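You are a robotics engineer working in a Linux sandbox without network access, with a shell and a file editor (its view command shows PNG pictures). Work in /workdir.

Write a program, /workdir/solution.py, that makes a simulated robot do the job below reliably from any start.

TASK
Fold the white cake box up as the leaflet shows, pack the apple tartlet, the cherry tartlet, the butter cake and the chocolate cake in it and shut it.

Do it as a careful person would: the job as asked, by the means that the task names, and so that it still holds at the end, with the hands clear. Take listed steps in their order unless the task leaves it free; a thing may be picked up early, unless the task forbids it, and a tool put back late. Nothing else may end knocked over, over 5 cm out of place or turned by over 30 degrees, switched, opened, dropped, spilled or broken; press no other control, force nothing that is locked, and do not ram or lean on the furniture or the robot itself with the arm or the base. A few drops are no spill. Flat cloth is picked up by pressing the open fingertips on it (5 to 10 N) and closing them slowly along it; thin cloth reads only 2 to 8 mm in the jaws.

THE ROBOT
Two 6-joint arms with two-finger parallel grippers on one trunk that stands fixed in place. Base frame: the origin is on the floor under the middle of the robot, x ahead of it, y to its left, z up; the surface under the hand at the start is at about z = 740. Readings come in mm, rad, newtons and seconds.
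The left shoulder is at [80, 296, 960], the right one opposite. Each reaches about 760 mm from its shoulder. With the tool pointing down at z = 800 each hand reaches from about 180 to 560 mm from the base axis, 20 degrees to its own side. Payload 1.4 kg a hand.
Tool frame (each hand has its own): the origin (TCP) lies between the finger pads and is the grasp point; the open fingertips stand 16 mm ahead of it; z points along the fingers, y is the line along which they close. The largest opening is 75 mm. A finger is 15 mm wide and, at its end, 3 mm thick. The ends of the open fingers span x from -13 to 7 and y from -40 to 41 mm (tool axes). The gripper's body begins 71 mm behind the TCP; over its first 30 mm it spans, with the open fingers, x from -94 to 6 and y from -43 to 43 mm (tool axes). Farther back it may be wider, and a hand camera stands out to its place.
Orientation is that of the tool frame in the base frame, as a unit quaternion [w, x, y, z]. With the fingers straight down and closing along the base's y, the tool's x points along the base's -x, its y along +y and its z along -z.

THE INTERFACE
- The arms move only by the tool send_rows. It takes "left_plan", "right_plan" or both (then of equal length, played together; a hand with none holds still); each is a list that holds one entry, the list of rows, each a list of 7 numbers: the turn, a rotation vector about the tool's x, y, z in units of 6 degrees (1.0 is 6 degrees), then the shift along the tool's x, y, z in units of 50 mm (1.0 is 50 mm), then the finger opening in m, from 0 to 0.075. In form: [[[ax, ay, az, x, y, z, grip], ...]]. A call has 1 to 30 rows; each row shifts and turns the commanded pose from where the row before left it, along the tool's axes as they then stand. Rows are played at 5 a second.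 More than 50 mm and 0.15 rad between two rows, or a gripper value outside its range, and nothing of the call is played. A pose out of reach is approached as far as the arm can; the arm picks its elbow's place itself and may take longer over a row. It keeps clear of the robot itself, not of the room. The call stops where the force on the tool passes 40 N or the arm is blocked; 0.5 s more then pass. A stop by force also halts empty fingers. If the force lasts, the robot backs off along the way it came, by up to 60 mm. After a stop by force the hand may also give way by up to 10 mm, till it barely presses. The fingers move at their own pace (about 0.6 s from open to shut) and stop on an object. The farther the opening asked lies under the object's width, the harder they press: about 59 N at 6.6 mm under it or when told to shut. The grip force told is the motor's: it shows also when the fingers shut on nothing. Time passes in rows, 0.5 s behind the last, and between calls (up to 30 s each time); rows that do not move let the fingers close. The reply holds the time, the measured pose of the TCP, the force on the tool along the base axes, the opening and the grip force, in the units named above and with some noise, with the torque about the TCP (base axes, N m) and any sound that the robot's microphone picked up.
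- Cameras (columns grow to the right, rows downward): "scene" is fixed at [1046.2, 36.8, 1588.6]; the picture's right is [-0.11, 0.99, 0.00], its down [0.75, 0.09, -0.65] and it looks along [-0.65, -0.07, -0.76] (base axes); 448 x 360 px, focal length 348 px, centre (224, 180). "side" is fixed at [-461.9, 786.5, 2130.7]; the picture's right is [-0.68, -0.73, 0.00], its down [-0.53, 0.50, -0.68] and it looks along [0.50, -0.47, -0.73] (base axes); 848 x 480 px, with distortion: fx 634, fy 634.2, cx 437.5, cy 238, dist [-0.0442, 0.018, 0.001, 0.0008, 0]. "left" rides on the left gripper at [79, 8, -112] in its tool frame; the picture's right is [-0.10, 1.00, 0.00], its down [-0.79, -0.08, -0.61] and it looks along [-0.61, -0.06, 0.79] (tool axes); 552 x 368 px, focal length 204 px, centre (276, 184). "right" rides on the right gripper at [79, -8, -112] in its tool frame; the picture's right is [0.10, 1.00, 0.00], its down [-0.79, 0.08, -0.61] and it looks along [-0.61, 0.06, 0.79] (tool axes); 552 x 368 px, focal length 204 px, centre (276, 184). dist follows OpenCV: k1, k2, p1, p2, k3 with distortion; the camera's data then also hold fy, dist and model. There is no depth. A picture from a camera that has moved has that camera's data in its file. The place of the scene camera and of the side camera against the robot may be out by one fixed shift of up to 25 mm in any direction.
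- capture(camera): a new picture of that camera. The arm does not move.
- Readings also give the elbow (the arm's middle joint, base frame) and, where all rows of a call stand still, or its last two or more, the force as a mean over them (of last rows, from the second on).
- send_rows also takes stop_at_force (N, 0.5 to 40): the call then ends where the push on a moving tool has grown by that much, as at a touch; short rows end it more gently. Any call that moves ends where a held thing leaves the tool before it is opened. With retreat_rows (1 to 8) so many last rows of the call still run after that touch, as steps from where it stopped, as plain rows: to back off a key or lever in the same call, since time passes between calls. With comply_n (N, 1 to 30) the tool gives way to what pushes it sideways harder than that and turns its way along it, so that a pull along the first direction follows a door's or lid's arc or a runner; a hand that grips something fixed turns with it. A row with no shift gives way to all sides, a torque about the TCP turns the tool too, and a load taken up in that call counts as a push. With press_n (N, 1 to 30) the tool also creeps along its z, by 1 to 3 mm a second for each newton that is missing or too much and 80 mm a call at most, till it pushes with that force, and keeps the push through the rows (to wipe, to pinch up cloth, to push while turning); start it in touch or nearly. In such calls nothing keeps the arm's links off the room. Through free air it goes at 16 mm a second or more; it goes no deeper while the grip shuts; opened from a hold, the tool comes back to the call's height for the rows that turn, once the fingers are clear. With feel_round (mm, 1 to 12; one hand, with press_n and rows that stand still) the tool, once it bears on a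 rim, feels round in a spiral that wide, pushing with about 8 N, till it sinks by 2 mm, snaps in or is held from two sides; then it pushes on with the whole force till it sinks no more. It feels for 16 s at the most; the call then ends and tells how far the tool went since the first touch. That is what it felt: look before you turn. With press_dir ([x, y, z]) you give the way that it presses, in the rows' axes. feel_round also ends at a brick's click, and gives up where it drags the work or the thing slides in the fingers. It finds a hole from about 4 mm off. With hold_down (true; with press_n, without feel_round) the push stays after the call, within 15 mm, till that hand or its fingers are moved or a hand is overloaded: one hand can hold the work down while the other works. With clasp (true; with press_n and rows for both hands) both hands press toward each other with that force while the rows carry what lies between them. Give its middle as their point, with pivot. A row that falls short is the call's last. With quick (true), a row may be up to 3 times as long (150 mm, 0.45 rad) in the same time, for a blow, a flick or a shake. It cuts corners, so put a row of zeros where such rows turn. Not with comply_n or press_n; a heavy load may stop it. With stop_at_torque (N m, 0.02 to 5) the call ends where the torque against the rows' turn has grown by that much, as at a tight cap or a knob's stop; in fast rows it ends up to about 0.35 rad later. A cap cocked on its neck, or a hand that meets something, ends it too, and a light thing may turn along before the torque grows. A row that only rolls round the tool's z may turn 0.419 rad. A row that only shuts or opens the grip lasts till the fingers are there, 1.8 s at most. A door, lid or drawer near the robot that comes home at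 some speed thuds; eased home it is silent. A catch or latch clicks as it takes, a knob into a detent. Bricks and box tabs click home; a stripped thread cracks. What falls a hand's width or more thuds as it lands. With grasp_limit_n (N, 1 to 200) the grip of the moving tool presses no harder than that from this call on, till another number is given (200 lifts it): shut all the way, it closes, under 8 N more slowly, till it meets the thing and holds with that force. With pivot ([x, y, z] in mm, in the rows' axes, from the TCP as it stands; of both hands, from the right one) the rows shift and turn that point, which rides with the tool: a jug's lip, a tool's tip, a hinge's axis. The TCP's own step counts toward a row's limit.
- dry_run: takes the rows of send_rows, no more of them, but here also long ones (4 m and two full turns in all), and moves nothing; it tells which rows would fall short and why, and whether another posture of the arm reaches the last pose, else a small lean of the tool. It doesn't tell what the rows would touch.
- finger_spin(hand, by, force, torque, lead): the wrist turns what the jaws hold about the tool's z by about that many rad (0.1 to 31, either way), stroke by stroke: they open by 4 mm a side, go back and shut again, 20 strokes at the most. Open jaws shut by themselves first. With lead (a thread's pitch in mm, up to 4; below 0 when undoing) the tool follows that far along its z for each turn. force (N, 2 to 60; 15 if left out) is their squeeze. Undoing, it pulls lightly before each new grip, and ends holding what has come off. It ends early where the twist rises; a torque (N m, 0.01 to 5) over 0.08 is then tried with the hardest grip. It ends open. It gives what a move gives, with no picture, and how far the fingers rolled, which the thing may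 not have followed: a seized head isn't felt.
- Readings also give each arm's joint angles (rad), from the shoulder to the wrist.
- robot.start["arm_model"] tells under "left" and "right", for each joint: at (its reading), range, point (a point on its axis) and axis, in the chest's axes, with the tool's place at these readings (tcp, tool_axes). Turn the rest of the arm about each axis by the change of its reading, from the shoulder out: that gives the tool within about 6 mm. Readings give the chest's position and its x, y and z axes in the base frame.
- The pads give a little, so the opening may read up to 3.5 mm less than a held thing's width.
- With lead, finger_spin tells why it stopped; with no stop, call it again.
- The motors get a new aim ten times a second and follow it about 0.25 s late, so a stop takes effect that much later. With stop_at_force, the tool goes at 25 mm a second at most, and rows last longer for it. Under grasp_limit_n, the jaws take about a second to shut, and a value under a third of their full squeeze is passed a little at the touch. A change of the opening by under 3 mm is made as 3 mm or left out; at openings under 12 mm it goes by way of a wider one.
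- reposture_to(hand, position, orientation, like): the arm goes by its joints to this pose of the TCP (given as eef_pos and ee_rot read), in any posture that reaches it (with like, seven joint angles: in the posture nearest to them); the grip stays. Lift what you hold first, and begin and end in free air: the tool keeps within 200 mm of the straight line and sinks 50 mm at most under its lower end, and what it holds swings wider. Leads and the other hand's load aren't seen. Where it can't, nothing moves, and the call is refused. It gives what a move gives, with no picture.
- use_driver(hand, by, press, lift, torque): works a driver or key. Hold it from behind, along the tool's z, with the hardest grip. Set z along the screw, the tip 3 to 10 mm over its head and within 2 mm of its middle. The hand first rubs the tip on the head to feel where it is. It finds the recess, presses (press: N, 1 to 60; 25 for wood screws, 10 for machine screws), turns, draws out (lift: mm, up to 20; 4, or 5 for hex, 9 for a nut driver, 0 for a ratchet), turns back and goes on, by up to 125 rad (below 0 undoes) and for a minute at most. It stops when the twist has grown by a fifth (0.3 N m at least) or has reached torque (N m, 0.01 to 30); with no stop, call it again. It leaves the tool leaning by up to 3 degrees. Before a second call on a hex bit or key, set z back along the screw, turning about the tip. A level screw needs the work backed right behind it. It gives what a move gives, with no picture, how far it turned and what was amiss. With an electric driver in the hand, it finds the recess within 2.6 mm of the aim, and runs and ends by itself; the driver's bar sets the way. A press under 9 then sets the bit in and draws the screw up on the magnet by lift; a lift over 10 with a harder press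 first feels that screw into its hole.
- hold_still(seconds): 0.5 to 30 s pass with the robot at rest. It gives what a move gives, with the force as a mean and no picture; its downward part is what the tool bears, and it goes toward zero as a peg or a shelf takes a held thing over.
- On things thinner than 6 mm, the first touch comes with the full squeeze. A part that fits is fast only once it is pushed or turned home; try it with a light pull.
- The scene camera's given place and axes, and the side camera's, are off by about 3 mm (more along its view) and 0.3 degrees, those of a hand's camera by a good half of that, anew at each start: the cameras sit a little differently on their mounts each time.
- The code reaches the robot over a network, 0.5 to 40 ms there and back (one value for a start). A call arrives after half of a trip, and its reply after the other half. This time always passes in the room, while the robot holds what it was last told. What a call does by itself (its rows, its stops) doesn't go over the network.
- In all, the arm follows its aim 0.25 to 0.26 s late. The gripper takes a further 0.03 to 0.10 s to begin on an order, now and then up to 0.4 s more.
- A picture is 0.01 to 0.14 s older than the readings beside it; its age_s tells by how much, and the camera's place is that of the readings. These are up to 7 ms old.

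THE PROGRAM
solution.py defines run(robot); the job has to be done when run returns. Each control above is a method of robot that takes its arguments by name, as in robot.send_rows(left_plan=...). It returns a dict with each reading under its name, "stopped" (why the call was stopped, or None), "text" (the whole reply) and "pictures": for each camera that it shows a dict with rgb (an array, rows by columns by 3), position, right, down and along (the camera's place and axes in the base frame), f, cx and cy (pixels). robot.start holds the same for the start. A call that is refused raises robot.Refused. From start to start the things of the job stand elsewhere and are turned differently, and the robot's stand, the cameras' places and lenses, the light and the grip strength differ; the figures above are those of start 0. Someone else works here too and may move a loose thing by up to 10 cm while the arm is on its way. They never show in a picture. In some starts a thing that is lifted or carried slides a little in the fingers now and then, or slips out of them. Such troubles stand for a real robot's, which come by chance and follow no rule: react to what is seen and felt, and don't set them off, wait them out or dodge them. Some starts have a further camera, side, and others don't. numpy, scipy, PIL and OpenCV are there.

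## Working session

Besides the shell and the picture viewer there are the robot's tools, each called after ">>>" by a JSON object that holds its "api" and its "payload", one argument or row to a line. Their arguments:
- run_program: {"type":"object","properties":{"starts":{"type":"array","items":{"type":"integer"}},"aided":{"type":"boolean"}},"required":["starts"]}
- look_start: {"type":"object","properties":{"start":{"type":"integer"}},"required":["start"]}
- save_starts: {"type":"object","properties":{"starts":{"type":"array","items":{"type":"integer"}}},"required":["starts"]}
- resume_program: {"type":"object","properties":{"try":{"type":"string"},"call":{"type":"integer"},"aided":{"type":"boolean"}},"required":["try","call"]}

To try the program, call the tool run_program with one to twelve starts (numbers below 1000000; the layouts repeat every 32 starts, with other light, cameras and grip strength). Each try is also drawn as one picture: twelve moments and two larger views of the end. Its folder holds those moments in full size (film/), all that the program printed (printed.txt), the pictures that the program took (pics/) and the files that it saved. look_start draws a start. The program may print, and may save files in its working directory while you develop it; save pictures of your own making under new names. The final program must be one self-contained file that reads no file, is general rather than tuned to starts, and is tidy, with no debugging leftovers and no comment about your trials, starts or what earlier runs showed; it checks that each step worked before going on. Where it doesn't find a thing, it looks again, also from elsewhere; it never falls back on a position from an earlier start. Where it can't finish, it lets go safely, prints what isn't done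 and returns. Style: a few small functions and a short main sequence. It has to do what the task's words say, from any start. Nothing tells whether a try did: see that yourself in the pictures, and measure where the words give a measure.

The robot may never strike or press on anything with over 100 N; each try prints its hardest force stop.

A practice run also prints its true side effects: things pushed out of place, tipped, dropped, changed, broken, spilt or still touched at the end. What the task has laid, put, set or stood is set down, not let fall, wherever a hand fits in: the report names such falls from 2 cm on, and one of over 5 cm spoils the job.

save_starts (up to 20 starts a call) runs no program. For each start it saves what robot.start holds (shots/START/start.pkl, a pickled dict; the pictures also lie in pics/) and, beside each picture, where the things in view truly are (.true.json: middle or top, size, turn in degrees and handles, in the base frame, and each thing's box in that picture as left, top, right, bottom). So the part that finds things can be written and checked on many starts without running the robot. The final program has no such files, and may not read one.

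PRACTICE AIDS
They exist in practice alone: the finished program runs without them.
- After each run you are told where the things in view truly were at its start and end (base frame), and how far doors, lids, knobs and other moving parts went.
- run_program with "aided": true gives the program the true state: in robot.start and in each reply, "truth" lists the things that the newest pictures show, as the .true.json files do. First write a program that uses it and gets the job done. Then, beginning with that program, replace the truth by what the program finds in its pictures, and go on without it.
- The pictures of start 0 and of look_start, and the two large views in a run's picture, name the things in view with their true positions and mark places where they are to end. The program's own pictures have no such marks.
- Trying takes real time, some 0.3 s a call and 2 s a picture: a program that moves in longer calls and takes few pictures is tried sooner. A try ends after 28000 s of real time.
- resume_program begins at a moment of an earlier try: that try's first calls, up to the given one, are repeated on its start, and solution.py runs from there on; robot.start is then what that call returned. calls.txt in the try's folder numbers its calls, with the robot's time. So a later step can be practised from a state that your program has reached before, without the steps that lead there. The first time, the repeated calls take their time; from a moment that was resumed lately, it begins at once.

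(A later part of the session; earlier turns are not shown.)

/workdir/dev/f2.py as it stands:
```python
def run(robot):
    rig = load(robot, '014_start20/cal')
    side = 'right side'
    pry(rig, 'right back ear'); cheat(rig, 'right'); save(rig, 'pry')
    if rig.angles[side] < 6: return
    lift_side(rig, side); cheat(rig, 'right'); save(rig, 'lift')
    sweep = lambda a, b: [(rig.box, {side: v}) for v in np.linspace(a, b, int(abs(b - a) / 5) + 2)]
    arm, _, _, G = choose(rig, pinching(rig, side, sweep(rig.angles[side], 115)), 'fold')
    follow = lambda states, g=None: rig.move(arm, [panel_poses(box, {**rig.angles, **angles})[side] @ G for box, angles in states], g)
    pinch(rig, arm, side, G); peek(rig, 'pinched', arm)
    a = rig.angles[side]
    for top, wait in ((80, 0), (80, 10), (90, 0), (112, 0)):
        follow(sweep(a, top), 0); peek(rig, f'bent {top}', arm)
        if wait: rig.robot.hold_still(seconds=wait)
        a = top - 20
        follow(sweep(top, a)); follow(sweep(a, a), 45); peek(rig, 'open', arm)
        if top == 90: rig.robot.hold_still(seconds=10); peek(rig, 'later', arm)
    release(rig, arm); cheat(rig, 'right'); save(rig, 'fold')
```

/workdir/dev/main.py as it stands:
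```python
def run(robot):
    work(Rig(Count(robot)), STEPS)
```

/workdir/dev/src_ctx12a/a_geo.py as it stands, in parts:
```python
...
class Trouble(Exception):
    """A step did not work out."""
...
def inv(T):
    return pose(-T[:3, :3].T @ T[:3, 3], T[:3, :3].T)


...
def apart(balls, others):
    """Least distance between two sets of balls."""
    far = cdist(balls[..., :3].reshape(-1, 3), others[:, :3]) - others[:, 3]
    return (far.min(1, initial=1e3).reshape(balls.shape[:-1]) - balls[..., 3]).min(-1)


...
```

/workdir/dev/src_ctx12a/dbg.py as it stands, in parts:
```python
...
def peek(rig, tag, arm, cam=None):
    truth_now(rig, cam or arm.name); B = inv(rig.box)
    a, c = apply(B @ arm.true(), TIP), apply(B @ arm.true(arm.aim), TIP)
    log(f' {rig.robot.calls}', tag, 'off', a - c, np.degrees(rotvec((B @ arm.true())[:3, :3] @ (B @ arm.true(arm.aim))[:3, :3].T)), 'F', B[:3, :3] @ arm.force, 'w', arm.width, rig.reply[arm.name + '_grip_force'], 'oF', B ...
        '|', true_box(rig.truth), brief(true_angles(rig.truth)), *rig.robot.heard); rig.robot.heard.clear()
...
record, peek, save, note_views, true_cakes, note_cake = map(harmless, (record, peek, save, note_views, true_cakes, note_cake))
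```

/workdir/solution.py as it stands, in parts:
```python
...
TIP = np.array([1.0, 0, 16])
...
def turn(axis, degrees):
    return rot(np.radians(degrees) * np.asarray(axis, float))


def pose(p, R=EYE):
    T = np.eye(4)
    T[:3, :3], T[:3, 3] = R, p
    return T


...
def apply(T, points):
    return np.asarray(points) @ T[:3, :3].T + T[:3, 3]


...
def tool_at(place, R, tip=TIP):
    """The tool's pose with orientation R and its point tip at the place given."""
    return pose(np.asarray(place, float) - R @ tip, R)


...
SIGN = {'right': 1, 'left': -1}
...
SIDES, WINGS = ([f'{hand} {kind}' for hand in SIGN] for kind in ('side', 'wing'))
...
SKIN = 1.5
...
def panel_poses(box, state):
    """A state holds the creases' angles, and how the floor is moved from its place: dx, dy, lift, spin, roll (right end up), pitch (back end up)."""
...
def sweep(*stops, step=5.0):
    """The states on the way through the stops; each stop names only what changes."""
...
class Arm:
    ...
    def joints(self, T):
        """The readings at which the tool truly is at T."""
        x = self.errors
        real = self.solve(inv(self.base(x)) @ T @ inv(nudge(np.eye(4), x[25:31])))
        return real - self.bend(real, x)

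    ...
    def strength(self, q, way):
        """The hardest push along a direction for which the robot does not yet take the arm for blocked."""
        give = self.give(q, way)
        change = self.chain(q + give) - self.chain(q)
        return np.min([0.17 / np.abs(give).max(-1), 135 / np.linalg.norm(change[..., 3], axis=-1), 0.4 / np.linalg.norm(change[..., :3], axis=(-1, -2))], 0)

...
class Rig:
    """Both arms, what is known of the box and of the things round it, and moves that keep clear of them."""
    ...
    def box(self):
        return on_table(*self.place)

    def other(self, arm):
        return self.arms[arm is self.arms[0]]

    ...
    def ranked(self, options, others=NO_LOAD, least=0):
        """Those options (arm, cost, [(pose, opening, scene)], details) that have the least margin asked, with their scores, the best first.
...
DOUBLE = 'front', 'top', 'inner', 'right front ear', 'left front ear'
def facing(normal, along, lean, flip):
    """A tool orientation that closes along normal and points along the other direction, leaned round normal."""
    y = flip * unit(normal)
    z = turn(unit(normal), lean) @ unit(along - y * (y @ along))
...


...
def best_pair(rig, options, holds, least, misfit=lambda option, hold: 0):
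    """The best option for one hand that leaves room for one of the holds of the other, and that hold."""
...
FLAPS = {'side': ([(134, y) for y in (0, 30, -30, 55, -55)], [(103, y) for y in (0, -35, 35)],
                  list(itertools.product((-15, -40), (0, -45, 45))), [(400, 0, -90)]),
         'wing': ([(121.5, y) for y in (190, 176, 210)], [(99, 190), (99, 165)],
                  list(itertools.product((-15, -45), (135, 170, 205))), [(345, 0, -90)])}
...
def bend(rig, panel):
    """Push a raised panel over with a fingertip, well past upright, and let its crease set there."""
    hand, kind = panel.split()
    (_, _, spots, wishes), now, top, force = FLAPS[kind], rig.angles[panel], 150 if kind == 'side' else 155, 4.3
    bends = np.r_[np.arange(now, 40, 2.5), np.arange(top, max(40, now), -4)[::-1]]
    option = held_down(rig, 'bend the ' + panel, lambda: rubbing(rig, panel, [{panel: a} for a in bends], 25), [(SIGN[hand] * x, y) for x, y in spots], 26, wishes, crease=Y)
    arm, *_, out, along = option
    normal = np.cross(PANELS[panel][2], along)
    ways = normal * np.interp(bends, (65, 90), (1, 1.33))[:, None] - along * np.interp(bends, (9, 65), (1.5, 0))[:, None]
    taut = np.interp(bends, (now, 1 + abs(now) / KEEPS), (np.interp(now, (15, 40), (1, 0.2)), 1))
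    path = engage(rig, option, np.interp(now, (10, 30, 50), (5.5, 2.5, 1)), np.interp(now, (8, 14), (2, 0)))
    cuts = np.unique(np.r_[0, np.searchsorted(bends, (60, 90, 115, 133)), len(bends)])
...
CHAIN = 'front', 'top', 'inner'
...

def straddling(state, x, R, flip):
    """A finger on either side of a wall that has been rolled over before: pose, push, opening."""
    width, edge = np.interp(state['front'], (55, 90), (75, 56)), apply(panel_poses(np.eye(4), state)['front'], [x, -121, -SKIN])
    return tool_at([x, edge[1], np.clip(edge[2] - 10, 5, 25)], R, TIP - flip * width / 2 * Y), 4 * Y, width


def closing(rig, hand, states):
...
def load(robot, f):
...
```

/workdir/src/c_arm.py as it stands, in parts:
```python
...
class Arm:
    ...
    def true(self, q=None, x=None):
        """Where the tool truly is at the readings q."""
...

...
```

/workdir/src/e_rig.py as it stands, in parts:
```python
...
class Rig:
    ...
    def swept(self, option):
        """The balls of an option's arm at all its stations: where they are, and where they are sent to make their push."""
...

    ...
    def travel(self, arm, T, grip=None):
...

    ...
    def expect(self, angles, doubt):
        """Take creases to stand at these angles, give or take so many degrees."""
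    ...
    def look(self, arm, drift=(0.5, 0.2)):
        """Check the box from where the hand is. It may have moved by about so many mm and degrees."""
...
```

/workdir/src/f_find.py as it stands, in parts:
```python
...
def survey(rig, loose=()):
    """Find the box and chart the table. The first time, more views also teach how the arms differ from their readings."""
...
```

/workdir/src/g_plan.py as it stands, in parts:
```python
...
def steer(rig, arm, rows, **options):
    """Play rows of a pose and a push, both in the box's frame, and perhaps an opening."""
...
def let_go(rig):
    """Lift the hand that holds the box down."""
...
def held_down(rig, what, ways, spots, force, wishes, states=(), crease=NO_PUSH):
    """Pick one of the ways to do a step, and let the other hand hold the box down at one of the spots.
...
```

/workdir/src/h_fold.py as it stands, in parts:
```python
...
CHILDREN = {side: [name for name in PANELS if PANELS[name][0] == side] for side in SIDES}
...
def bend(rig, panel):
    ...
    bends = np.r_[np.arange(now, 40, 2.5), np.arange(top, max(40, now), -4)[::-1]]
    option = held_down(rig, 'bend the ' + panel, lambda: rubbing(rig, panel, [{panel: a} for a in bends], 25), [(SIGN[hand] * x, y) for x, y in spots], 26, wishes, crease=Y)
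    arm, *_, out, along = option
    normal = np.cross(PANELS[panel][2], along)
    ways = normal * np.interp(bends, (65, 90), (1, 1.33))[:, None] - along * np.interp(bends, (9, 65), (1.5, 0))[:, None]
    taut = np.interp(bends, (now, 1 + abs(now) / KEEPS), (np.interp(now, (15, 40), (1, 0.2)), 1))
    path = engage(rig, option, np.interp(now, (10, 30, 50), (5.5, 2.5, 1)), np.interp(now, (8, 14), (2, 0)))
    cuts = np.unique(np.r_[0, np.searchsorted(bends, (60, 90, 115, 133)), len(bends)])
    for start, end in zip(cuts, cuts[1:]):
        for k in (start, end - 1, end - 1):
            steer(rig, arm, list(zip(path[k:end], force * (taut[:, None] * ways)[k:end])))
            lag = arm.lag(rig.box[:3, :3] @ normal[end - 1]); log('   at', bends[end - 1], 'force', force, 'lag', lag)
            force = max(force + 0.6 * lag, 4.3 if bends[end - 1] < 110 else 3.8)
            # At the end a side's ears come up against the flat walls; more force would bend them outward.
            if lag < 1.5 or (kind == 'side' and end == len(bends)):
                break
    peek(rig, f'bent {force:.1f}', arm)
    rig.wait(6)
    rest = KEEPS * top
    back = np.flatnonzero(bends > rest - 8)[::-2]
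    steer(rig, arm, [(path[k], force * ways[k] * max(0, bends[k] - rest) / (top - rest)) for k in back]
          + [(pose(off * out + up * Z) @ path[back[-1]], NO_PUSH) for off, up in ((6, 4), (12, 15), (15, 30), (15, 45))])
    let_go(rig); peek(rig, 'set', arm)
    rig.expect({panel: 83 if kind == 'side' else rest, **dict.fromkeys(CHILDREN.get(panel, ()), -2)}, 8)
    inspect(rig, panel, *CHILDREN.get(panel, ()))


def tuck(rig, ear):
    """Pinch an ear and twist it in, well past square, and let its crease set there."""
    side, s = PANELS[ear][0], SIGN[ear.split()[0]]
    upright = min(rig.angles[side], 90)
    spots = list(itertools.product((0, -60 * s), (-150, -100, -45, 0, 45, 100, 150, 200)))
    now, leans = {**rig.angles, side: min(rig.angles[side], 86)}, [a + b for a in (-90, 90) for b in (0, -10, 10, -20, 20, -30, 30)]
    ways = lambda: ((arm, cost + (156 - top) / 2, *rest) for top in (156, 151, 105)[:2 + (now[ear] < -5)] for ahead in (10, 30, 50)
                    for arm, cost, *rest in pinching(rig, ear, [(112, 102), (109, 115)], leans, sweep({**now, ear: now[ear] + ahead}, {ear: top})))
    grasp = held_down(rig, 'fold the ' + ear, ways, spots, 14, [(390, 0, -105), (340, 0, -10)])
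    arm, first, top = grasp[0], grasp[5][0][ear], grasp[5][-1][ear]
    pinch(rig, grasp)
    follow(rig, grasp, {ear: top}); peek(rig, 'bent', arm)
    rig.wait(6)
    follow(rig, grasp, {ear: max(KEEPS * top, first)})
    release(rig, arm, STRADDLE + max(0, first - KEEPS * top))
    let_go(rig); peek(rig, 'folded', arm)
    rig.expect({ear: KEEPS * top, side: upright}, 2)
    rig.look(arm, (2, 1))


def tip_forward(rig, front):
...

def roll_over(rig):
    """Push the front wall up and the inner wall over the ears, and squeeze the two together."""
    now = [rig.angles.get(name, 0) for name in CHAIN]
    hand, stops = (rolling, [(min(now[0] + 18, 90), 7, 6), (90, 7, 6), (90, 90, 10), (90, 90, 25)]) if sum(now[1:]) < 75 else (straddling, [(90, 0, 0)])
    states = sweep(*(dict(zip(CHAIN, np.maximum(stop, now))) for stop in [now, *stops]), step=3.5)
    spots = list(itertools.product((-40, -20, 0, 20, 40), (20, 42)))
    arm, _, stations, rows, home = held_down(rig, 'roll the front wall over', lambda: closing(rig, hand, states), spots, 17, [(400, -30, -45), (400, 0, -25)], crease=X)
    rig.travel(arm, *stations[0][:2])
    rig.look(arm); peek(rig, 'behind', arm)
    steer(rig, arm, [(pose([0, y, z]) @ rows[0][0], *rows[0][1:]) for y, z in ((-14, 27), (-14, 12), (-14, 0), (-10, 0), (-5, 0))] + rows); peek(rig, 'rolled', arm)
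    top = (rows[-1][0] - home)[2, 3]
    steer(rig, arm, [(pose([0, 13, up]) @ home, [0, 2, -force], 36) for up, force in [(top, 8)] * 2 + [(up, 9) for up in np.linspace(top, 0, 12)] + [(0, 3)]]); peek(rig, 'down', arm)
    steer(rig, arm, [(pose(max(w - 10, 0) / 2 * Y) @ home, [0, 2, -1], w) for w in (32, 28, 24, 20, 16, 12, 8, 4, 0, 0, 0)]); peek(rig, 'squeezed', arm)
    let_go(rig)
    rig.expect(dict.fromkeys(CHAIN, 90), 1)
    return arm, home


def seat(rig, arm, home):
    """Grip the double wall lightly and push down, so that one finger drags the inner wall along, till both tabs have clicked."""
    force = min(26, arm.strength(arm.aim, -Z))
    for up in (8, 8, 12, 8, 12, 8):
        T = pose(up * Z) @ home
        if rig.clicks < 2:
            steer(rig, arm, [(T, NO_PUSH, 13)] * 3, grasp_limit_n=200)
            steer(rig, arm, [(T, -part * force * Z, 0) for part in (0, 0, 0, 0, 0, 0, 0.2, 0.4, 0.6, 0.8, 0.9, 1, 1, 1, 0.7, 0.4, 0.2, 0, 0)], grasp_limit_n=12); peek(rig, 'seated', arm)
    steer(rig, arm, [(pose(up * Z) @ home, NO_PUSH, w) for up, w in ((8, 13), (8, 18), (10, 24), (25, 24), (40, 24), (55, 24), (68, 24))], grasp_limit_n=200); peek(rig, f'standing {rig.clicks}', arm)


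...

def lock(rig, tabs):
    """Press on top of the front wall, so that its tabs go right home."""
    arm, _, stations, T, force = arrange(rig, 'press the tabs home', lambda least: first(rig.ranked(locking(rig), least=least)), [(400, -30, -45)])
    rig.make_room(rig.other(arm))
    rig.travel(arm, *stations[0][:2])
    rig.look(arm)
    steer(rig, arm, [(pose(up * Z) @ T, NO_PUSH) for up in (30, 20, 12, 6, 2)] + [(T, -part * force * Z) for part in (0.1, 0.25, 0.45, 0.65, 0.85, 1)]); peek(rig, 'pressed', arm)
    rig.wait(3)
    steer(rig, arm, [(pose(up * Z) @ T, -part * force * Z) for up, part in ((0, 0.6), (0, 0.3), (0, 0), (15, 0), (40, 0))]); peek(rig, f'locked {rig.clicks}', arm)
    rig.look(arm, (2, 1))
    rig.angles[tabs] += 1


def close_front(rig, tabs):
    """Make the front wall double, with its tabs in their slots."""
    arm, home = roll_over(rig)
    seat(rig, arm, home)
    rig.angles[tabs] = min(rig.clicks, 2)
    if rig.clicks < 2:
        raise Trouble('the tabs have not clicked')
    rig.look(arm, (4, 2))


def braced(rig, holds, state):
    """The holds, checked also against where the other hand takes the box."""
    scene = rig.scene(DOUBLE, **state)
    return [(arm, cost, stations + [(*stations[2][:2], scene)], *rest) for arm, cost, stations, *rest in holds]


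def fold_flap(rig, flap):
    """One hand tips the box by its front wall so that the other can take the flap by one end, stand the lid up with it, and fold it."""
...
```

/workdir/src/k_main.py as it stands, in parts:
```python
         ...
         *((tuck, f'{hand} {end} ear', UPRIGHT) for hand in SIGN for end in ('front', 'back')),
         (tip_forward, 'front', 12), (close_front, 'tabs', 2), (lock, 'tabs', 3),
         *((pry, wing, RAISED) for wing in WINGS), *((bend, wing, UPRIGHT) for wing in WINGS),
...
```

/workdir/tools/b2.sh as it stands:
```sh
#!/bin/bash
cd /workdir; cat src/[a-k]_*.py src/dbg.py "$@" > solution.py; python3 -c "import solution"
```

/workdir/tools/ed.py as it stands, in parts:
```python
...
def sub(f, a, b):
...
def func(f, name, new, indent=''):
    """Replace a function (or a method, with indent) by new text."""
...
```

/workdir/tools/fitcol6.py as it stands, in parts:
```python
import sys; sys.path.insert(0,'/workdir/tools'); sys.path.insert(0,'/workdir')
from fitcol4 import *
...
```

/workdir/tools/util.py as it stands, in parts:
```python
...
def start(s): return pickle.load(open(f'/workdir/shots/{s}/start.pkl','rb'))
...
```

```bash
cd /workdir && cp -r src dev/src_ctx13a && cat tools/dry.py | head -80; cat tools/maps.py | head -50; cat tools/ed.py
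```

```text
"""Run solution.run without physics: python3 tools/dry.py [-v] [-see] layouts...   (-see: with drawn pictures and the real vision code)"""
import sys, time, pickle, json, glob, os, io, contextlib
os.environ['OMP_NUM_THREADS'] = os.environ['OPENBLAS_NUM_THREADS'] = '1'
sys.path.insert(0, '/workdir')
import numpy as np, cv2, solution as S
cv2.setNumThreads(0)
from multiprocessing import Pool
CHARTS = pickle.load(open('/workdir/shots/charts.pkl', 'rb'))
V, SEE = '-v' in sys.argv, '-see' in sys.argv
NAMES = 'apple tartlet', 'cherry tartlet', 'butter cake', 'chocolate cake'
class Fake:
    Refused = Exception
    def __init__(self, n):
        self.n, self.start = n, pickle.load(open(f'/workdir/shots/{n}/start.pkl', 'rb'))
        self.start['truth'] = [t for f in glob.glob(f'/workdir/shots/{n}/pics/*.true.json') for t in json.load(open(f))['things']]
        th = {t['name']: t for t in self.start['truth']}; b = th['white cake box']
        self.place = np.array([*b['centre'][:2], b['yaw']]); self.cakes = [np.array(th[k]['centre']) for k in NAMES]
        self.t = 0; self.pics = 0; self.held = None
    def hold_still(self, seconds): self.t += seconds; return {}
    def hear(self, *a): pass
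    def capture(self, camera):
        rig = Fake.rig; self.pics += 1
        arm = {a.name: a for a in rig.arms}.get(camera, rig.arms[0]); p = dict(self.start['pictures'][arm.name])
        mount = S.inv(S.Arm(self.start, arm.name).read) @ S.View(p).pose; C = arm.read @ mount
        p.update(position=C[:3, 3], right=C[:3, 0], down=C[:3, 1], along=C[:3, 2])
        v = S.View(p); v.pose = arm.true() @ mount; img = np.zeros_like(p['rgb']); img[:] = 105, 130, 165
        for b in CHARTS[self.n % 32][2]:
            T = S.inv(np.r_[b[:, :4], [[0, 0, 0, 1]]]); img[S.draw(v.shape, [[v.pixels(S.apply(T, (b[:, 4] - 4) * [[1, 1, -.5], [1, -1, -.5], [-1, -1, -.5], [-1, 1, -.5]]))]]) > 0] = 190, 130, 70
        img[v.silhouette(rig.box if rig.table is not None else S.on_table(*self.place), rig.angles) > 0] = 190
        for c in self.cakes:
            a = np.linspace(0, 6.28, 30); P = np.vstack([c + np.c_[25.5 * np.cos(a), 25.5 * np.sin(a), 0 * a + z] for z in (-9, 9)])
            if S.apply(S.inv(v.pose), P)[:, 2].min() > 30: cv2.fillPoly(img, [cv2.convexHull(np.int32(v.pixels(P) * 8))], (110, 45, 20), shift=3)
        p['rgb'] = img
        return {'pictures': {camera: p}}
def play(self, plans, **o):
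    r = getattr(self.robot, 'r', self.robot); Fake.rig = self
    for arm, steps in plans.items():
        for q, g, p in steps:
            if arm.slack(q) < -8: raise S.Trouble(f'out of reach {arm.name} {np.degrees(q).round()} ' + '<'.join(f.name for f in __import__('traceback').extract_stack()[::-1][2:6]))
            q = np.clip(q, *arm.range.T)
            arm.aim = arm.q = q; arm.beyond = q + arm.give(q, p); arm.grip = g; arm.width = max(g, 2.2)
            if o.get('grasp_limit_n', 99) < 9 and g < 45 and not r.held:
                d = [np.linalg.norm(c - arm.true()[:3, 3]) for c in r.cakes]
                if min(d) < 20: r.held = arm, int(np.argmin(d)), S.apply(S.inv(arm.true()), r.cakes[int(np.argmin(d))])
            if r.held and r.held[0] is arm:
                r.cakes[r.held[1]] = S.apply(arm.true(), r.held[2]); arm.width = max(g, 50)
                if g > 52: r.held = None
        arm.read = arm.chain(arm.q)
    r.t += 0.2 * len(steps) + 0.5; self.reply = {'left_grip_force': 3, 'right_grip_force': 3}; self.clicks += 2
    return True
S.Rig.play = play
S.Rig.hear = lambda *a: None
real_chart = S.chart
def chart(rig, views):
    if SEE: real_chart(rig, views)
    r = getattr(rig.robot, 'r', rig.robot); rig.table, tall, rig.low = CHARTS[r.n % 32]
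    rig.tall = [b for b in tall if S.room(np.array([[350, 0, 800, 0]]), [b]) < 480 and -b[:, :3].T[0] @ b[:, 3] > 330]
S.chart = chart
real_inspect = S.inspect
def inspect(rig, *loose):
    a = rig.angles[loose[0]]
    rig.angles[loose[0]] = 10 if a == 5 else min(a, 96)
    if 'ear' in loose[-1]: rig.angles.update(dict.fromkeys(loose[1:], EAR))
    real_inspect(rig, *loose)
S.inspect = inspect
EAR = float(os.environ.get('EAR', -2))
if not SEE:
    class Blind: fitted = True
    S.Rig.look = lambda *a, **k: Blind
    def search(rig, arm, loose, *a): rig.doubt.update(dict.fromkeys(loose, 1)); return Blind
    S.Rig.search = search
    def survey(rig, *a):
        r = getattr(rig.robot, 'r', rig.robot); r.t += 25; r.pics += 4
        if rig.table is None: rig.place = r.place
        Fake.rig = rig; rig.reply = {}; rig.clear()
        chart(rig, []); rig.lost = False
    S.survey = survey
    def snap(rig, arm):
        r = getattr(rig.robot, 'r', rig.robot)
        class V: cakes = staticmethod(lambda p: [(1, -k, c + 9 * S.Z) for k, c in enumerate(r.cakes) if np.linalg.norm(c - p) < 100])
"""python3 tools/maps.py [-y=a,b,c] [-w=from,to,step] [-l=least] step[:part]...  feasibility over places"""
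import sys, os, pickle
os.environ['OMP_NUM_THREADS'] = os.environ['OPENBLAS_NUM_THREADS'] = '1'
sys.path.insert(0, '/workdir')
import numpy as np, solution as S
from multiprocessing import Pool
opt = {a[1]: [int(v) for v in a[3:].split(',')] for a in sys.argv[1:] if a[0] == '-'}
YS, YAWS, LEAST, XS = opt.get('y', [-100, -50, 0, 50, 100]), range(*opt.get('w', [-180, 180, 15])), opt.get('l', [2])[0], range(*opt.get('x', [300, 541, 30]))
REST = {'pry': 9, 'bend': 87, 'tuck': 91, 'tip_forward': 21, 'roll_over': 90, 'fold_flap': 54, 'pack': 4}
class Got(Exception): pass
def setup(name):
    class R: start = pickle.load(open('/workdir/shots/20/start.pkl', 'rb'))
    rig = S.Rig(R); act, _, part = name.partition(':'); S.log = lambda *a: None
    S.spot_cakes = lambda rig: [np.array([x, y, 766.]) for x, y in ((400, 300), (450, 380), (400, -280), (350, -350))]
    for action, p, _ in S.STEPS:
        if action.__name__ == act and p.startswith(part.replace('_', ' ')): break
        rig.angles[p] = 96 if 'wing' in p and action is S.bend else REST[action.__name__]
        if action is S.roll_over: rig.angles.update(front=90, top=90)
        if action is S.fold_flap: rig.angles.update(back=40)
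    def arrange(rig, what, plan, wishes): raise Got(plan)
    S.arrange = arrange
    try: action(rig, p)
    except Got as g: return rig, g.args[0]
def row(args):
    name, yaw = args; rig, plan = setup(name); out = []
    for y in YS:
        s = ''
        for x in XS:
            rig.place = np.array([x, y, yaw], float)
            s += ' ' if min(S.apply(T, S.RIMS[n][0])[:, 0].min() for n, T in S.panel_poses(rig.box, rig.angles).items()) < 130 else (lambda f: '.' if not f else '#' if len(f[0]) < 4 else f[0][0].name[0].upper() if f[0][1] + f[1][1] < 6 else f[0][0].name[0])(plan(LEAST))
        out.append(s)
    return f'{yaw:5d} ' + '|'.join(out)
if __name__ == '__main__':
    with Pool(2) as p:
        cols = [[n.ljust(6 + len(YS) * (len(XS) + 1) - 1)] + p.map(row, [(n, w) for w in YAWS]) for n in sys.argv[1:] if n[0] != '-']
    print('x', list(XS), 'y', YS)
    for r in zip(*cols): print('   '.join(r))
import re
def sub(f, a, b):
    f = '/workdir/src/' + f + '.py'
    s = open(f).read(); assert s.count(a) == 1, (f, s.count(a), a); open(f, 'w').write(s.replace(a, b))
def func(f, name, new, indent=''):
    """Replace a function (or a method, with indent) by new text."""
    f = '/workdir/src/' + f + '.py'
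    s = open(f).read()
    m = re.search(rf'^{indent}def {name}\(.*?\n(?=^{indent}def |^\S|\Z)', s, re.S | re.M)
    tail = m[0][len(m[0].rstrip('\n')):]
    open(f, 'w').write(s[:m.start()] + (new.strip('\n') + tail if new else '') + s[m.end():])
```

```bash
cd /workdir && cat > /tmp/e1.py <<'E'
import sys; sys.path.insert(0,'/workdir/tools')
from ed import *
sub('h_fold', "now, top, force = FLAPS[kind], rig.angles[panel], 150 if kind == 'side' else 155, 4.3", "now, top, force = FLAPS[kind], rig.angles[panel], 156, 4.3")
func('h_fold', 'straddling', '''
def straddling(state, x, R, flip):
    """For a wall that has been rolled over before, one finger behind it and the other tilted up to come down on the inner wall: pose, push, opening."""
    tip, width, tilt = apply(panel_poses(np.eye(4), state)['front'], [x, -113, -SKIN]), state['width'], state['tilt']
    return tool_at(tip, turn(X, tilt) @ R, TIP - flip * width / 2 * Y), 4 * Y - np.interp(tilt, (0, 25), (8, 0)) * Z, width
''')
func('h_fold', 'closing', '''
def closing(rig):
    """Ways to take the front wall over the ears, and then to stand astride it on the floor."""
    now = {name: rig.angles.get(name, 0) for name in CHAIN}
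    bent = lambda *least: {name: max(now[name], a) for name, a in zip(CHAIN, least)}
    if now['top'] + now['inner'] < 68:
        hand, states = rolling, sweep(now, bent(min(now['front'] + 18, 90), 7, 6), bent(90, 7, 6), bent(90, 90, 10), bent(90, 90, 25), step=3.5)
    else:
        hand, states = straddling, sweep({**now, 'tilt': 40, 'width': 75}, bent(90), {'width': 52}, {**bent(90, 90, 25), 'tilt': 0, 'width': 40}, step=3.5)
    scenes = {k: rig.scene(('floor', *CHAIN), **states[k]) for k in np.linspace(0, len(states) - 1, 7).astype(int)}
    for x, lean, flip in itertools.product((0, 45, -45), (0, -15, 15, -30, 30), (1, -1)):
        R = facing(Y, -Z, lean, flip)
        rows = [(T, min(1, k / 5) * push, width) for k, state in enumerate(states) for T, push, width in [hand(state, x, R, flip)]]
        home = tool_at([x, -70.5, 3.5 + 5 * abs(R[2, 0])], R)
        stations = [(pose([0, -14, up]) @ rows[0][0], 0) for up in (42, 0)] + [(rows[k][0], k) for k in scenes] + [(home, len(rows) - 1)]
        for arm in rig.arms:
            yield arm, abs(lean) / 4, [(rig.box @ T, rows[k][2], scenes[k], rig.box[:3, :3] @ rows[k][1]) for T, k in stations], rows, home
''')
E
python3 /tmp/e1.py && tools/b2.sh dev/main.py && cat > /tmp/feas.py <<'E'
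import sys, os, pickle, itertools, time
os.environ['OMP_NUM_THREADS'] = os.environ['OPENBLAS_NUM_THREADS'] = '1'
sys.path.insert(0, '/workdir')
import numpy as np, solution as S, functools
from solution import *
from multiprocessing import Pool
class R: start = pickle.load(open('/workdir/shots/20/start.pkl', 'rb'))
def locking(rig, arm):
    scene = rig.scene(DOUBLE, **dict.fromkeys(CHAIN, 90))
    spots = list(itertools.product((0, 35, -35, 62, -62), range(-40, 41, 20), (0, 20, -20), (1, -1)))
    poses = np.array([tool_at([x, -68, 50], turn(Y, lean) @ facing(X, -Z, roll, flip)) for x, lean, roll, flip in spots])
    for (x, lean, roll, _), T, force in zip(spots, poses, np.minimum(28, arm.strength(arm.joints(rig.box @ poses), -Z))):
        if force > 20:
            yield arm, abs(lean) / 10 + abs(roll) / 5 + 28 - force, [(rig.box @ pose(40 * Z) @ T, 0, scene), (rig.box @ T, 0, scene, -force * Z)], T, force
def row(a):
    yaw, ang = a
    rig = S.Rig(R); rig.table = np.float32([[100,-900],[900,-900],[900,900],[100,900]])
    rig.angles = {**dict.fromkeys(SIDES, 85), **{f'{h} {e} ear': 90 for h in SIGN for e in ('front','back')}, **ang}
    out = []
    for y in (-100, -50, 0, 50, 100):
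        s = ''
        for x in range(300, 541, 40):
            rig.place = np.array([x, y, yaw], float)
            spots = list(itertools.product((-40, -20, 0, 20, 40), (20, 42)))
            holds = functools.partial(pressing, rig, spots, 17)
            opts = list(closing(rig))
            a = best_pair(rig, opts, holds, 2)
            b = None
            if a:
                locks = {arm: list(locking(rig, rig.other(arm))) for arm in rig.arms}
                ok = [o for _, o in rig.ranked(opts, least=2) if best_pair(rig, [(o[0], 0, o[2][-1:])], lambda _: locks[o[0]], 2)]
                b = best_pair(rig, ok, holds, 2)
            s += '.' if not a else '-' if not b else b[0][0].name[0].upper() if b[0][1] < 4 else b[0][0].name[0]
        out.append(s)
    return f'{yaw:5d} ' + '|'.join(out)
with Pool(4) as p:
    W = range(-180, 1, 15)
    A = p.map(row, [(w, dict(front=21)) for w in W]); B = p.map(row, [(w, dict(front=52, top=45, inner=45)) for w in W])
for a, b in zip(A, B): print(a, '  ', b)
E
nproc; time python3 /tmp/feas.py
```

```text
2
 -180 ----...|----...|..----.|...----|.....-.     -180 .......|.--....|..---..|...----|.....-.
 -165 .---...|-----..|------.|-----..|------.     -165 .---...|.......|.......|.......|..-....
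 -150 .---...|..----.|..---..|..---..|.---...     -150 .......|.----..|..----.|..---..|...-...
 -135 ..-....|.......|....-..|...-...|...-...     -135 .......|.......|.......|.......|..--...
 -120 .......|.......|.......|.......|.......     -120 .......|.......|.......|.......|.......
 -105 .......|.......|.......|.......|.......     -105 .......|.......|.......|.......|.......
  -90 .......|.......|.......|.......|.......      -90 .......|.......|.......|.......|.......
  -75 .......|.......|.......|.......|.......      -75 .......|.......|.......|.......|.......
  -60 .......|.......|.......|.......|.......      -60 .......|.......|.......|.......|.......
  -45 ...-...|...-...|....-..|.......|..-....      -45 ..--...|.......|.......|.......|.......
  -30 .---...|..---..|..---..|..----.|.---...      -30 ...-...|..---..|..----.|.----..|.......
  -15 ------.|-----..|------.|-----..|.---...      -15 ..-....|.......|.......|.......|.---...
    0 .....-.|...----|..----.|----...|----...        0 .....-.|...----|..---..|.--....|.......
real	4m2.133s
user	7m31.527s
sys	0m4.393s
```

```bash
cd /workdir && sed '/^def row/,$d' /tmp/feas.py > /tmp/feas0.py && cat /tmp/feas0.py > /tmp/f2.py && cat >> /tmp/f2.py <<'E'
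rig = S.Rig(R); rig.table = np.float32([[100,-900],[900,-900],[900,900],[100,900]])
rig.angles = {**dict.fromkeys(SIDES, 85), **{f'{h} {e} ear': 90 for h in SIGN for e in ('front','back')}, 'front': 21}
for place in ([420,0,-30],[380,-50,-15],[420,0,-45],[400,0,-90]):
    rig.place = np.array(place, float)
    opts = [o for _, o in rig.ranked(closing(rig), least=2)]
    L = {arm: [o for _, o in rig.ranked(locking(rig, arm), least=2)] for arm in rig.arms}
    print(place, len(opts), {a.name: len(v) for a, v in L.items()})
    sw = {arm: [rig.swept(o) for o in v] for arm, v in L.items()}
    res = []
    for o in opts:
        own = rig.swept((o[0], 0, o[2][-1:])); other = rig.other(o[0])
        d = [(min(apart(b[0], own[0]) - 15, apart(b[1], own[1]) - 18), k) for k, b in enumerate(sw[other])]
        if d:
            m, k = max(d); T = L[other][k][3]
            res.append((round(m), o[0].name, apply(o[4], TIP).round(), o[4][:3, 2].round(1), o[4][:3,0].round(1), apply(T, TIP).round(), T[:3, 2].round(1), T[:3,0].round(1)))
    for r in sorted(res, key=lambda r: -r[0])[:4]: print('  ', *r)
E
python3 /tmp/f2.py
```

```text
[420, 0, -30] 9 {'right': 24, 'left': 15}
   -27 left [  0. -70.   6.] [ 0.5  0.  -0.9] [-0.9  0.  -0.5] [ 62. -68.  50.] [-0.3  0.3 -0.9] [-0.1 -0.9 -0.3]
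   -43 right [  0. -70.   6.] [ 0.5  0.  -0.9] [-0.9  0.  -0.5] [ 35. -68.  50.] [ 0.  0. -1.] [ 0. -1.  0.]
   -46 right [ 45. -70.   5.] [ 0.3  0.  -1. ] [-1.   0.  -0.3] [-62. -68.  50.] [ 0.  0. -1.] [0. 1. 0.]
   -48 right [-45. -70.   5.] [-0.3  0.  -1. ] [-1.   0.   0.3] [-62. -68.  50.] [ 0.  0. -1.] [ 0. -1.  0.]
[380, -50, -15] 6 {'right': 20, 'left': 7}
   -48 right [  0. -70.   6.] [ 0.5  0.  -0.9] [-0.9  0.  -0.5] [ 35. -68.  50.] [ 0.  -0.3 -0.9] [ 0.   0.9 -0.3]
   -51 right [  0. -70.   4.] [ 0.  0. -1.] [-1.  0.  0.] [-35. -68.  50.] [ 0.3  0.  -0.9] [0. 1. 0.]
   -51 right [  0. -70.   5.] [ 0.3  0.  -1. ] [-1.   0.  -0.3] [-35. -68.  50.] [ 0.3  0.  -0.9] [0. 1. 0.]
   -51 right [-45. -70.   5.] [-0.3  0.  -1. ] [-1.   0.   0.3] [-35. -68.  50.] [ 0.3  0.  -0.9] [0. 1. 0.]
[420, 0, -45] 13 {'right': 28, 'left': 16}
   -34 right [ 45. -70.   5.] [ 0.3  0.  -1. ] [-1.   0.  -0.3] [-62. -68.  50.] [ 0.  0. -1.] [ 0. -1.  0.]
   -36 right [  0. -70.   4.] [ 0.  0. -1.] [-1.  0.  0.] [-62. -68.  50.] [ 0.  0. -1.] [ 0. -1.  0.]
   -37 right [ 45. -70.   5.] [-0.3  0.  -1. ] [ 1.   0.  -0.3] [-62. -68.  50.] [ 0.  0. -1.] [ 0. -1.  0.]
   -38 right [  0. -70.   6.] [-0.5  0.  -0.9] [ 0.9  0.  -0.5] [-62. -68.  50.] [ 0.  0. -1.] [ 0. -1.  0.]
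[400, 0, -90] 0 {'right': 20, 'left': 20}
```

```bash
cd /workdir && cat > /tmp/e2.py <<'E'
import sys; sys.path.insert(0,'/workdir/tools')
from ed import *
sub('h_fold', """    for start, end in zip(cuts, cuts[1:]):
        for k in (start, end - 1, end - 1):
""", """    for start, end in zip(cuts, cuts[1:]):
        # At the end a side's ears come up against the flat walls. That takes more force, but too much would bend them outward.
        jammed = kind == 'side' and end == len(bends)
        force = 6.4 if jammed else force
        for k in (start, end - 1, end - 1):
""")
sub('h_fold', """            # At the end a side's ears come up against the flat walls; more force would bend them outward.
            if lag < 1.5 or (kind == 'side' and end == len(bends)):
""", """            if lag < 1.5 or jammed:
""")
sub('h_fold', "rig.expect({panel: 83 if kind == 'side' else rest, **dict.fromkeys(CHILDREN.get(panel, ()), -2)}, 8)", "rig.expect({panel: 85 if kind == 'side' else rest, **dict.fromkeys(CHILDREN.get(panel, ()), -6)}, 8)")
func('h_fold', 'roll_over', '''
def roll_over(rig):
    """Push the front wall up and the inner wall over the ears. Returns the arm, and its pose for standing astride them."""
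    spots = list(itertools.product((-40, -20, 0, 20, 40), (20, 42)))
    arm, _, stations, rows, home = held_down(rig, 'roll the front wall over', lambda: closing(rig), spots, 17, [(400, -30, -35), (400, 0, -25)], crease=X)
    rig.travel(arm, *stations[0][:2])
    rig.look(arm); peek(rig, 'behind', arm)
    steer(rig, arm, [(pose([0, y, z]) @ rows[0][0], *rows[0][1:]) for y, z in ((-14, 27), (-14, 12), (-14, 0), (-10, 0), (-5, 0))] + rows); peek(rig, 'rolled', arm)
    rig.expect(dict(zip(CHAIN, (55, 50, 30))), 8)
    return arm, home


def squeeze(rig, arm, home):
    """Slide one finger down the inner wall to the floor, and shut both fingers on the double wall."""
    height = lambda T: (inv(rig.box) @ T - home)[2, 3]
    top = height(arm.true(arm.aim))
    for force in (9, 14, 18):
        steer(rig, arm, [(pose([0, 13, up]) @ home, [0, 2, -force], 36) for up in (top, top, *np.linspace(top, 0, 12))] + [(pose(13 * Y) @ home, [0, 2, 6 - force], 36)]); peek(rig, 'down', arm)
        if height(arm.true()) < 40:
            steer(rig, arm, [(pose(max(w - 10, 0) / 2 * Y) @ home, [0, 2, -1], w) for w in (32, 28, 24, 20, 16, 12, 8, 4, 0, 0, 0)]); peek(rig, 'squeezed', arm)
        if 5 < arm.width < 11:
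            let_go(rig)
            return rig.expect(dict.fromkeys(CHAIN, 90), 1)
        top = np.clip(height(arm.true()), 0, 35)
    raise Trouble('the inner wall does not go down')
''')
sub('h_fold', "force = min(26, arm.strength(arm.aim, -Z))\n    for up in (8, 8, 12, 8, 12, 8):", "force = min(24, arm.strength(arm.aim, -Z))\n    for up in (8, 8, 12, 8, 12, 8):")
sub('h_fold', "def lock(rig, tabs):", "def lock(rig):")
sub('h_fold', "    rig.look(arm, (2, 1))\n    rig.angles[tabs] += 1\n", "    rig.look(arm, (2, 1))\n")
func('h_fold', 'close_front', '''
def close_front(rig, tabs):
    """Make the front wall double, with both its tabs clicked into their slots."""
    if rig.clicks < 2:
        arm, home = roll_over(rig)
        squeeze(rig, arm, home)
        seat(rig, arm, home)
        if rig.clicks < 2:
            survey(rig, CHAIN)
            if sum(rig.angles[name] for name in CHAIN) < 245:
                raise Trouble('the front wall has sprung open')
        else:
            rig.look(arm, (4, 2))
    rig.expect(dict.fromkeys(CHAIN, 90), 1)
    lock(rig)
    rig.angles[tabs] = rig.clicks
''')
sub('k_main', "(close_front, 'tabs', 2), (lock, 'tabs', 3),", "(close_front, 'tabs', 2),")
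E
python3 /tmp/e2.py && tools/b2.sh dev/main.py && cat src/f_find.py && awk '/STEP fold_flap/{n++} n==1' runs/057_start79/log.txt | tools/F 250 | head; grep -B8 -m1 "STEP fold_flap" runs/057_start79/log.txt | tools/F 220
```

```text
def viewing(rig, arm, target, distance, yaw):
    """Ways to look at a point from that far, with the hand turned by about yaw from the way to its base."""
    sight, scene = turn(Y, -14) @ Z, rig.scene()
    for lean, more, extra in itertools.product(range(0, 51, 10), (0, -20, 20), (0, 50, 100)):
        R = arm.leaning(target, lean, yaw + more)
        yield arm, lean / 5 + abs(more) / 10 + extra / 20, [(tool_at(target, R, HAND[0, :3] + (distance + extra) * sight), 75, scene)]


def face(rig, arm, target, distance, yaw=0):
    """Turn a hand's camera on a point of the table, if there is a way."""
    best = rig.ranked(viewing(rig, arm, np.r_[target[:2], TABLE], distance, yaw), rig.body(rig.other(arm)))
    if best:
        rig.travel(arm, best[0][1][2][0][0], 75)
    return bool(best)


def sight(rig, arm, loose, earlier):
    """A view of the whole box. If the box is not found, the hand looks from other places."""
    for shift, yaw in (((0, 0), 0), ((0, 0), 40), ((0, 160), -20), ((0, -160), 20), ((120, 0), -40)):
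        view = face(rig, arm, rig.place[:2] + shift, 320, yaw) and rig.search(arm, loose, earlier)
        if view:
            return view
    raise Trouble('the box is not to be seen')


def inspect(rig, *loose):
    """Measure panels from where they stand out best against the table, till the first of them is known well."""
    middle, options, views = apply(rig.box, [0, np.mean([np.mean(PANELS[name][3], 0)[1] for name in loose]) / 2, 0]), [], []
    for arm, x, y in itertools.product(rig.arms, (-90, 0, 90), (-90, 0, 90)):
        eye = rig.eyes[arm]
        for _, (_, _, ((T, *_),)) in rig.ranked(viewing(rig, arm, middle + (x, y, 0), 220, 0), least=5)[:1]:
            options.append((eye.telling(rig.box, rig.angles, loose, T @ eye.mount), arm, T))
    for _ in range(3):
        _, arm, T = max(options, key=lambda option: option[0])
        log('  inspect', arm.name, max(o[0] for o in options))
        rig.make_room(rig.other(arm))
        rig.travel(arm, T, 75)
        views += filter(None, [rig.search(arm, loose, views)])
        if views and rig.doubt[loose[0]] < 2.5:
            return
        options = [option for option in options if np.linalg.norm((option[2] - T)[:, 3]) > 110] or options
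    raise Trouble(f'the {loose[0]} is not to be seen')


def chart(rig, views):
    """Map the table and what stands on it: that is wherever no view shows the table or the box."""
    free = sum(view.at(grown(grown(view.table, -1), 1) | grown(view.silhouette(rig.box, rig.angles), 3)) for view in views) > 0.5
    outlines = lambda mask: [np.float32(CELL * ring[:, 0] + GRID[0, 0, :2]) for ring in cv2.findContours(np.uint8(mask), cv2.RETR_EXTERNAL, cv2.CHAIN_APPROX_SIMPLE)[0]]
    first = rig.table is None
    if first:
        rig.table = cv2.convexHull(max(outlines(grown(free, -4)), key=cv2.contourArea))[:, 0]
    taken = draw(free.shape, [[(rig.table - GRID[0, 0, :2]) / CELL]]) & ~free
    warm = sum(view.at((view.tint < -0.95) & (view.rgb[..., 0] > 70)) for view in views) > 0.5
    rig.low = []
    for ring in outlines(grown(grown(taken, -4), 4)):
        centre, size, yaw = cv2.minAreaRect(ring)
        if np.prod(size) < 5e4 and warm[draw(free.shape, [[(ring - GRID[0, 0, :2]) / CELL]]) > 0].mean() > 0.2:
            rig.low.append(block(on_table(*centre, yaw), np.r_[size, 0] / -2 - (3, 3, 0), np.r_[size, 56] / 2 + (3, 3, 0)))
        elif first and np.prod(size) > 2e4:
            corners = cv2.approxPolyDP(ring, 12, True)[:, 0]
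            walls = [block(on_table(*a, np.degrees(np.arctan2(*(b - a)[::-1]))), (0, -5, 0), (np.linalg.norm(b - a), 5, 300)) for a, b in zip(corners, np.roll(corners, -1, 0))]
            rig.tall += [wall for wall in walls if room(np.array([[350, y, TABLE, 0] for y in (-150, 0, 150)]), wall) < 450]


def survey(rig, loose=()):
    """Find the box and chart the table. The first time, more views also teach how the arms differ from their readings."""
    rig.clear()
    views, loose = [], () if rig.table is None else loose
    for arm in rig.arms:
        views.append(sight(rig, arm, loose, views))
        beside = (470, -320 * SIGN[arm.name])
        for target, distance, yaw in [(rig.place, 220, 55), (rig.place, 220, -55)] * (rig.table is None) + [(beside, 340, 0)]:
            if face(rig, arm, target, distance, yaw):
                views.append(rig.snap(arm))
                rig.match(views[-1], rig.place, (0.5, 0.2), FAR if rig.table is None else NEAR)
        rig.park(arm)
        views.append(rig.snap(arm))
    chart(rig, views)
    rig.lost = False
    note_views(rig, views)


def spot_cakes(rig):
    """Look into the box and at the low things, if need be from more sides. Returns the cakes' tops: those on the left first, and there the lighter."""
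    found, places = [], [np.r_[rig.place[:2], TABLE + 21]] + [np.r_[-b[:, 3] @ b[:, :2], TABLE + 26] for b in rig.low]
    for yaw in (0, 60, -60):
        for place in places:
            arm = rig.arms[int(place[1] > 0)]
            rig.make_room(rig.other(arm))
            if face(rig, arm, place, 250, yaw):
                found += rig.snap(arm).cakes(place); note_cake(rig, rig.last, place)
        cakes = []
        for sure, green, top in sorted(found, key=lambda cake: -cake[0]):
            if sure > 0.43 and all(np.linalg.norm(top - other) > 42 for *_, other in cakes):
                cakes.append((top[1] < rig.place[1], -green, top))
        log('cakes seen', *[(round(float(f[0]), 2), f[2][:2].round()) for f in found])
        if len(cakes) >= 4:
            return [top for *_, top in sorted(cakes[:4], key=lambda cake: cake[:2])]
    raise Trouble('not all four cakes are to be seen')


STEP fold_flap flap 1068.6
TROUBLE no good place for the box
 look476 248 275 373 [1.1 0.2 0.3 0 -0.2 0.1] ls:96~1/92 rbe:95~1/91 bac:-0~2/-0 lid:0~3/0 fla:-2~4/0 
 look478 201 212 266 [-0.2 0.3 0.5 -0 0.1 -0.1] ls:96~1/92 lid:1~1/0 fla:-3~3/0 
 look484 172 230 319 [-2.1 0.3 0.3 0.1 0.4 -0.5] bac:-1~2/-0 lid:1~3/0 fla:2~5/0 
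 look486 175 178 196 [1.8 -1.1 -1.5 0.1 -0.1 0 ] lw:108~1/95 lid:1~1/0 fla:2~2/0 
survey [323.1 24.1 -92 ] [316 22 742 -91 0.] low 2 tall 3
 at 87.0 force 4.5 lag -0.8
 at 111.0 force 4.3 lag -1.6
 at 131.0 force 3.8 lag -0.9
 at 155.0 force 3.8 lag -1.1
 461 bent 3.8 off [6.6 4 -1.3] [0.7 -0.5 -0.2] F [-1 -1.8 4.4] w 45.4 0.2 | [316 22 742 -91 0.] lbe=91.6 ls=91.6 lw=159.9 rbe=91.2 rs=89.2 rw=99.7
 466 set off [2 -0.7 -12.4] [-1 -0 0.1] F [0.2 1.7 -0.7] w 45.4 0.0 | [316 22 742 -91 0.] lbe=91.6 ls=91.6 lw=95.4 rbe=91.2 rs=89.2 rw=99.7
 inspect left 29.8
 look470 135 153 188 [-3.3 -0.9 0.2 0.1 1.3 -0.9] ls:96~1/92 lw:109~2/95 
STEP fold_flap flap 1068.6
```

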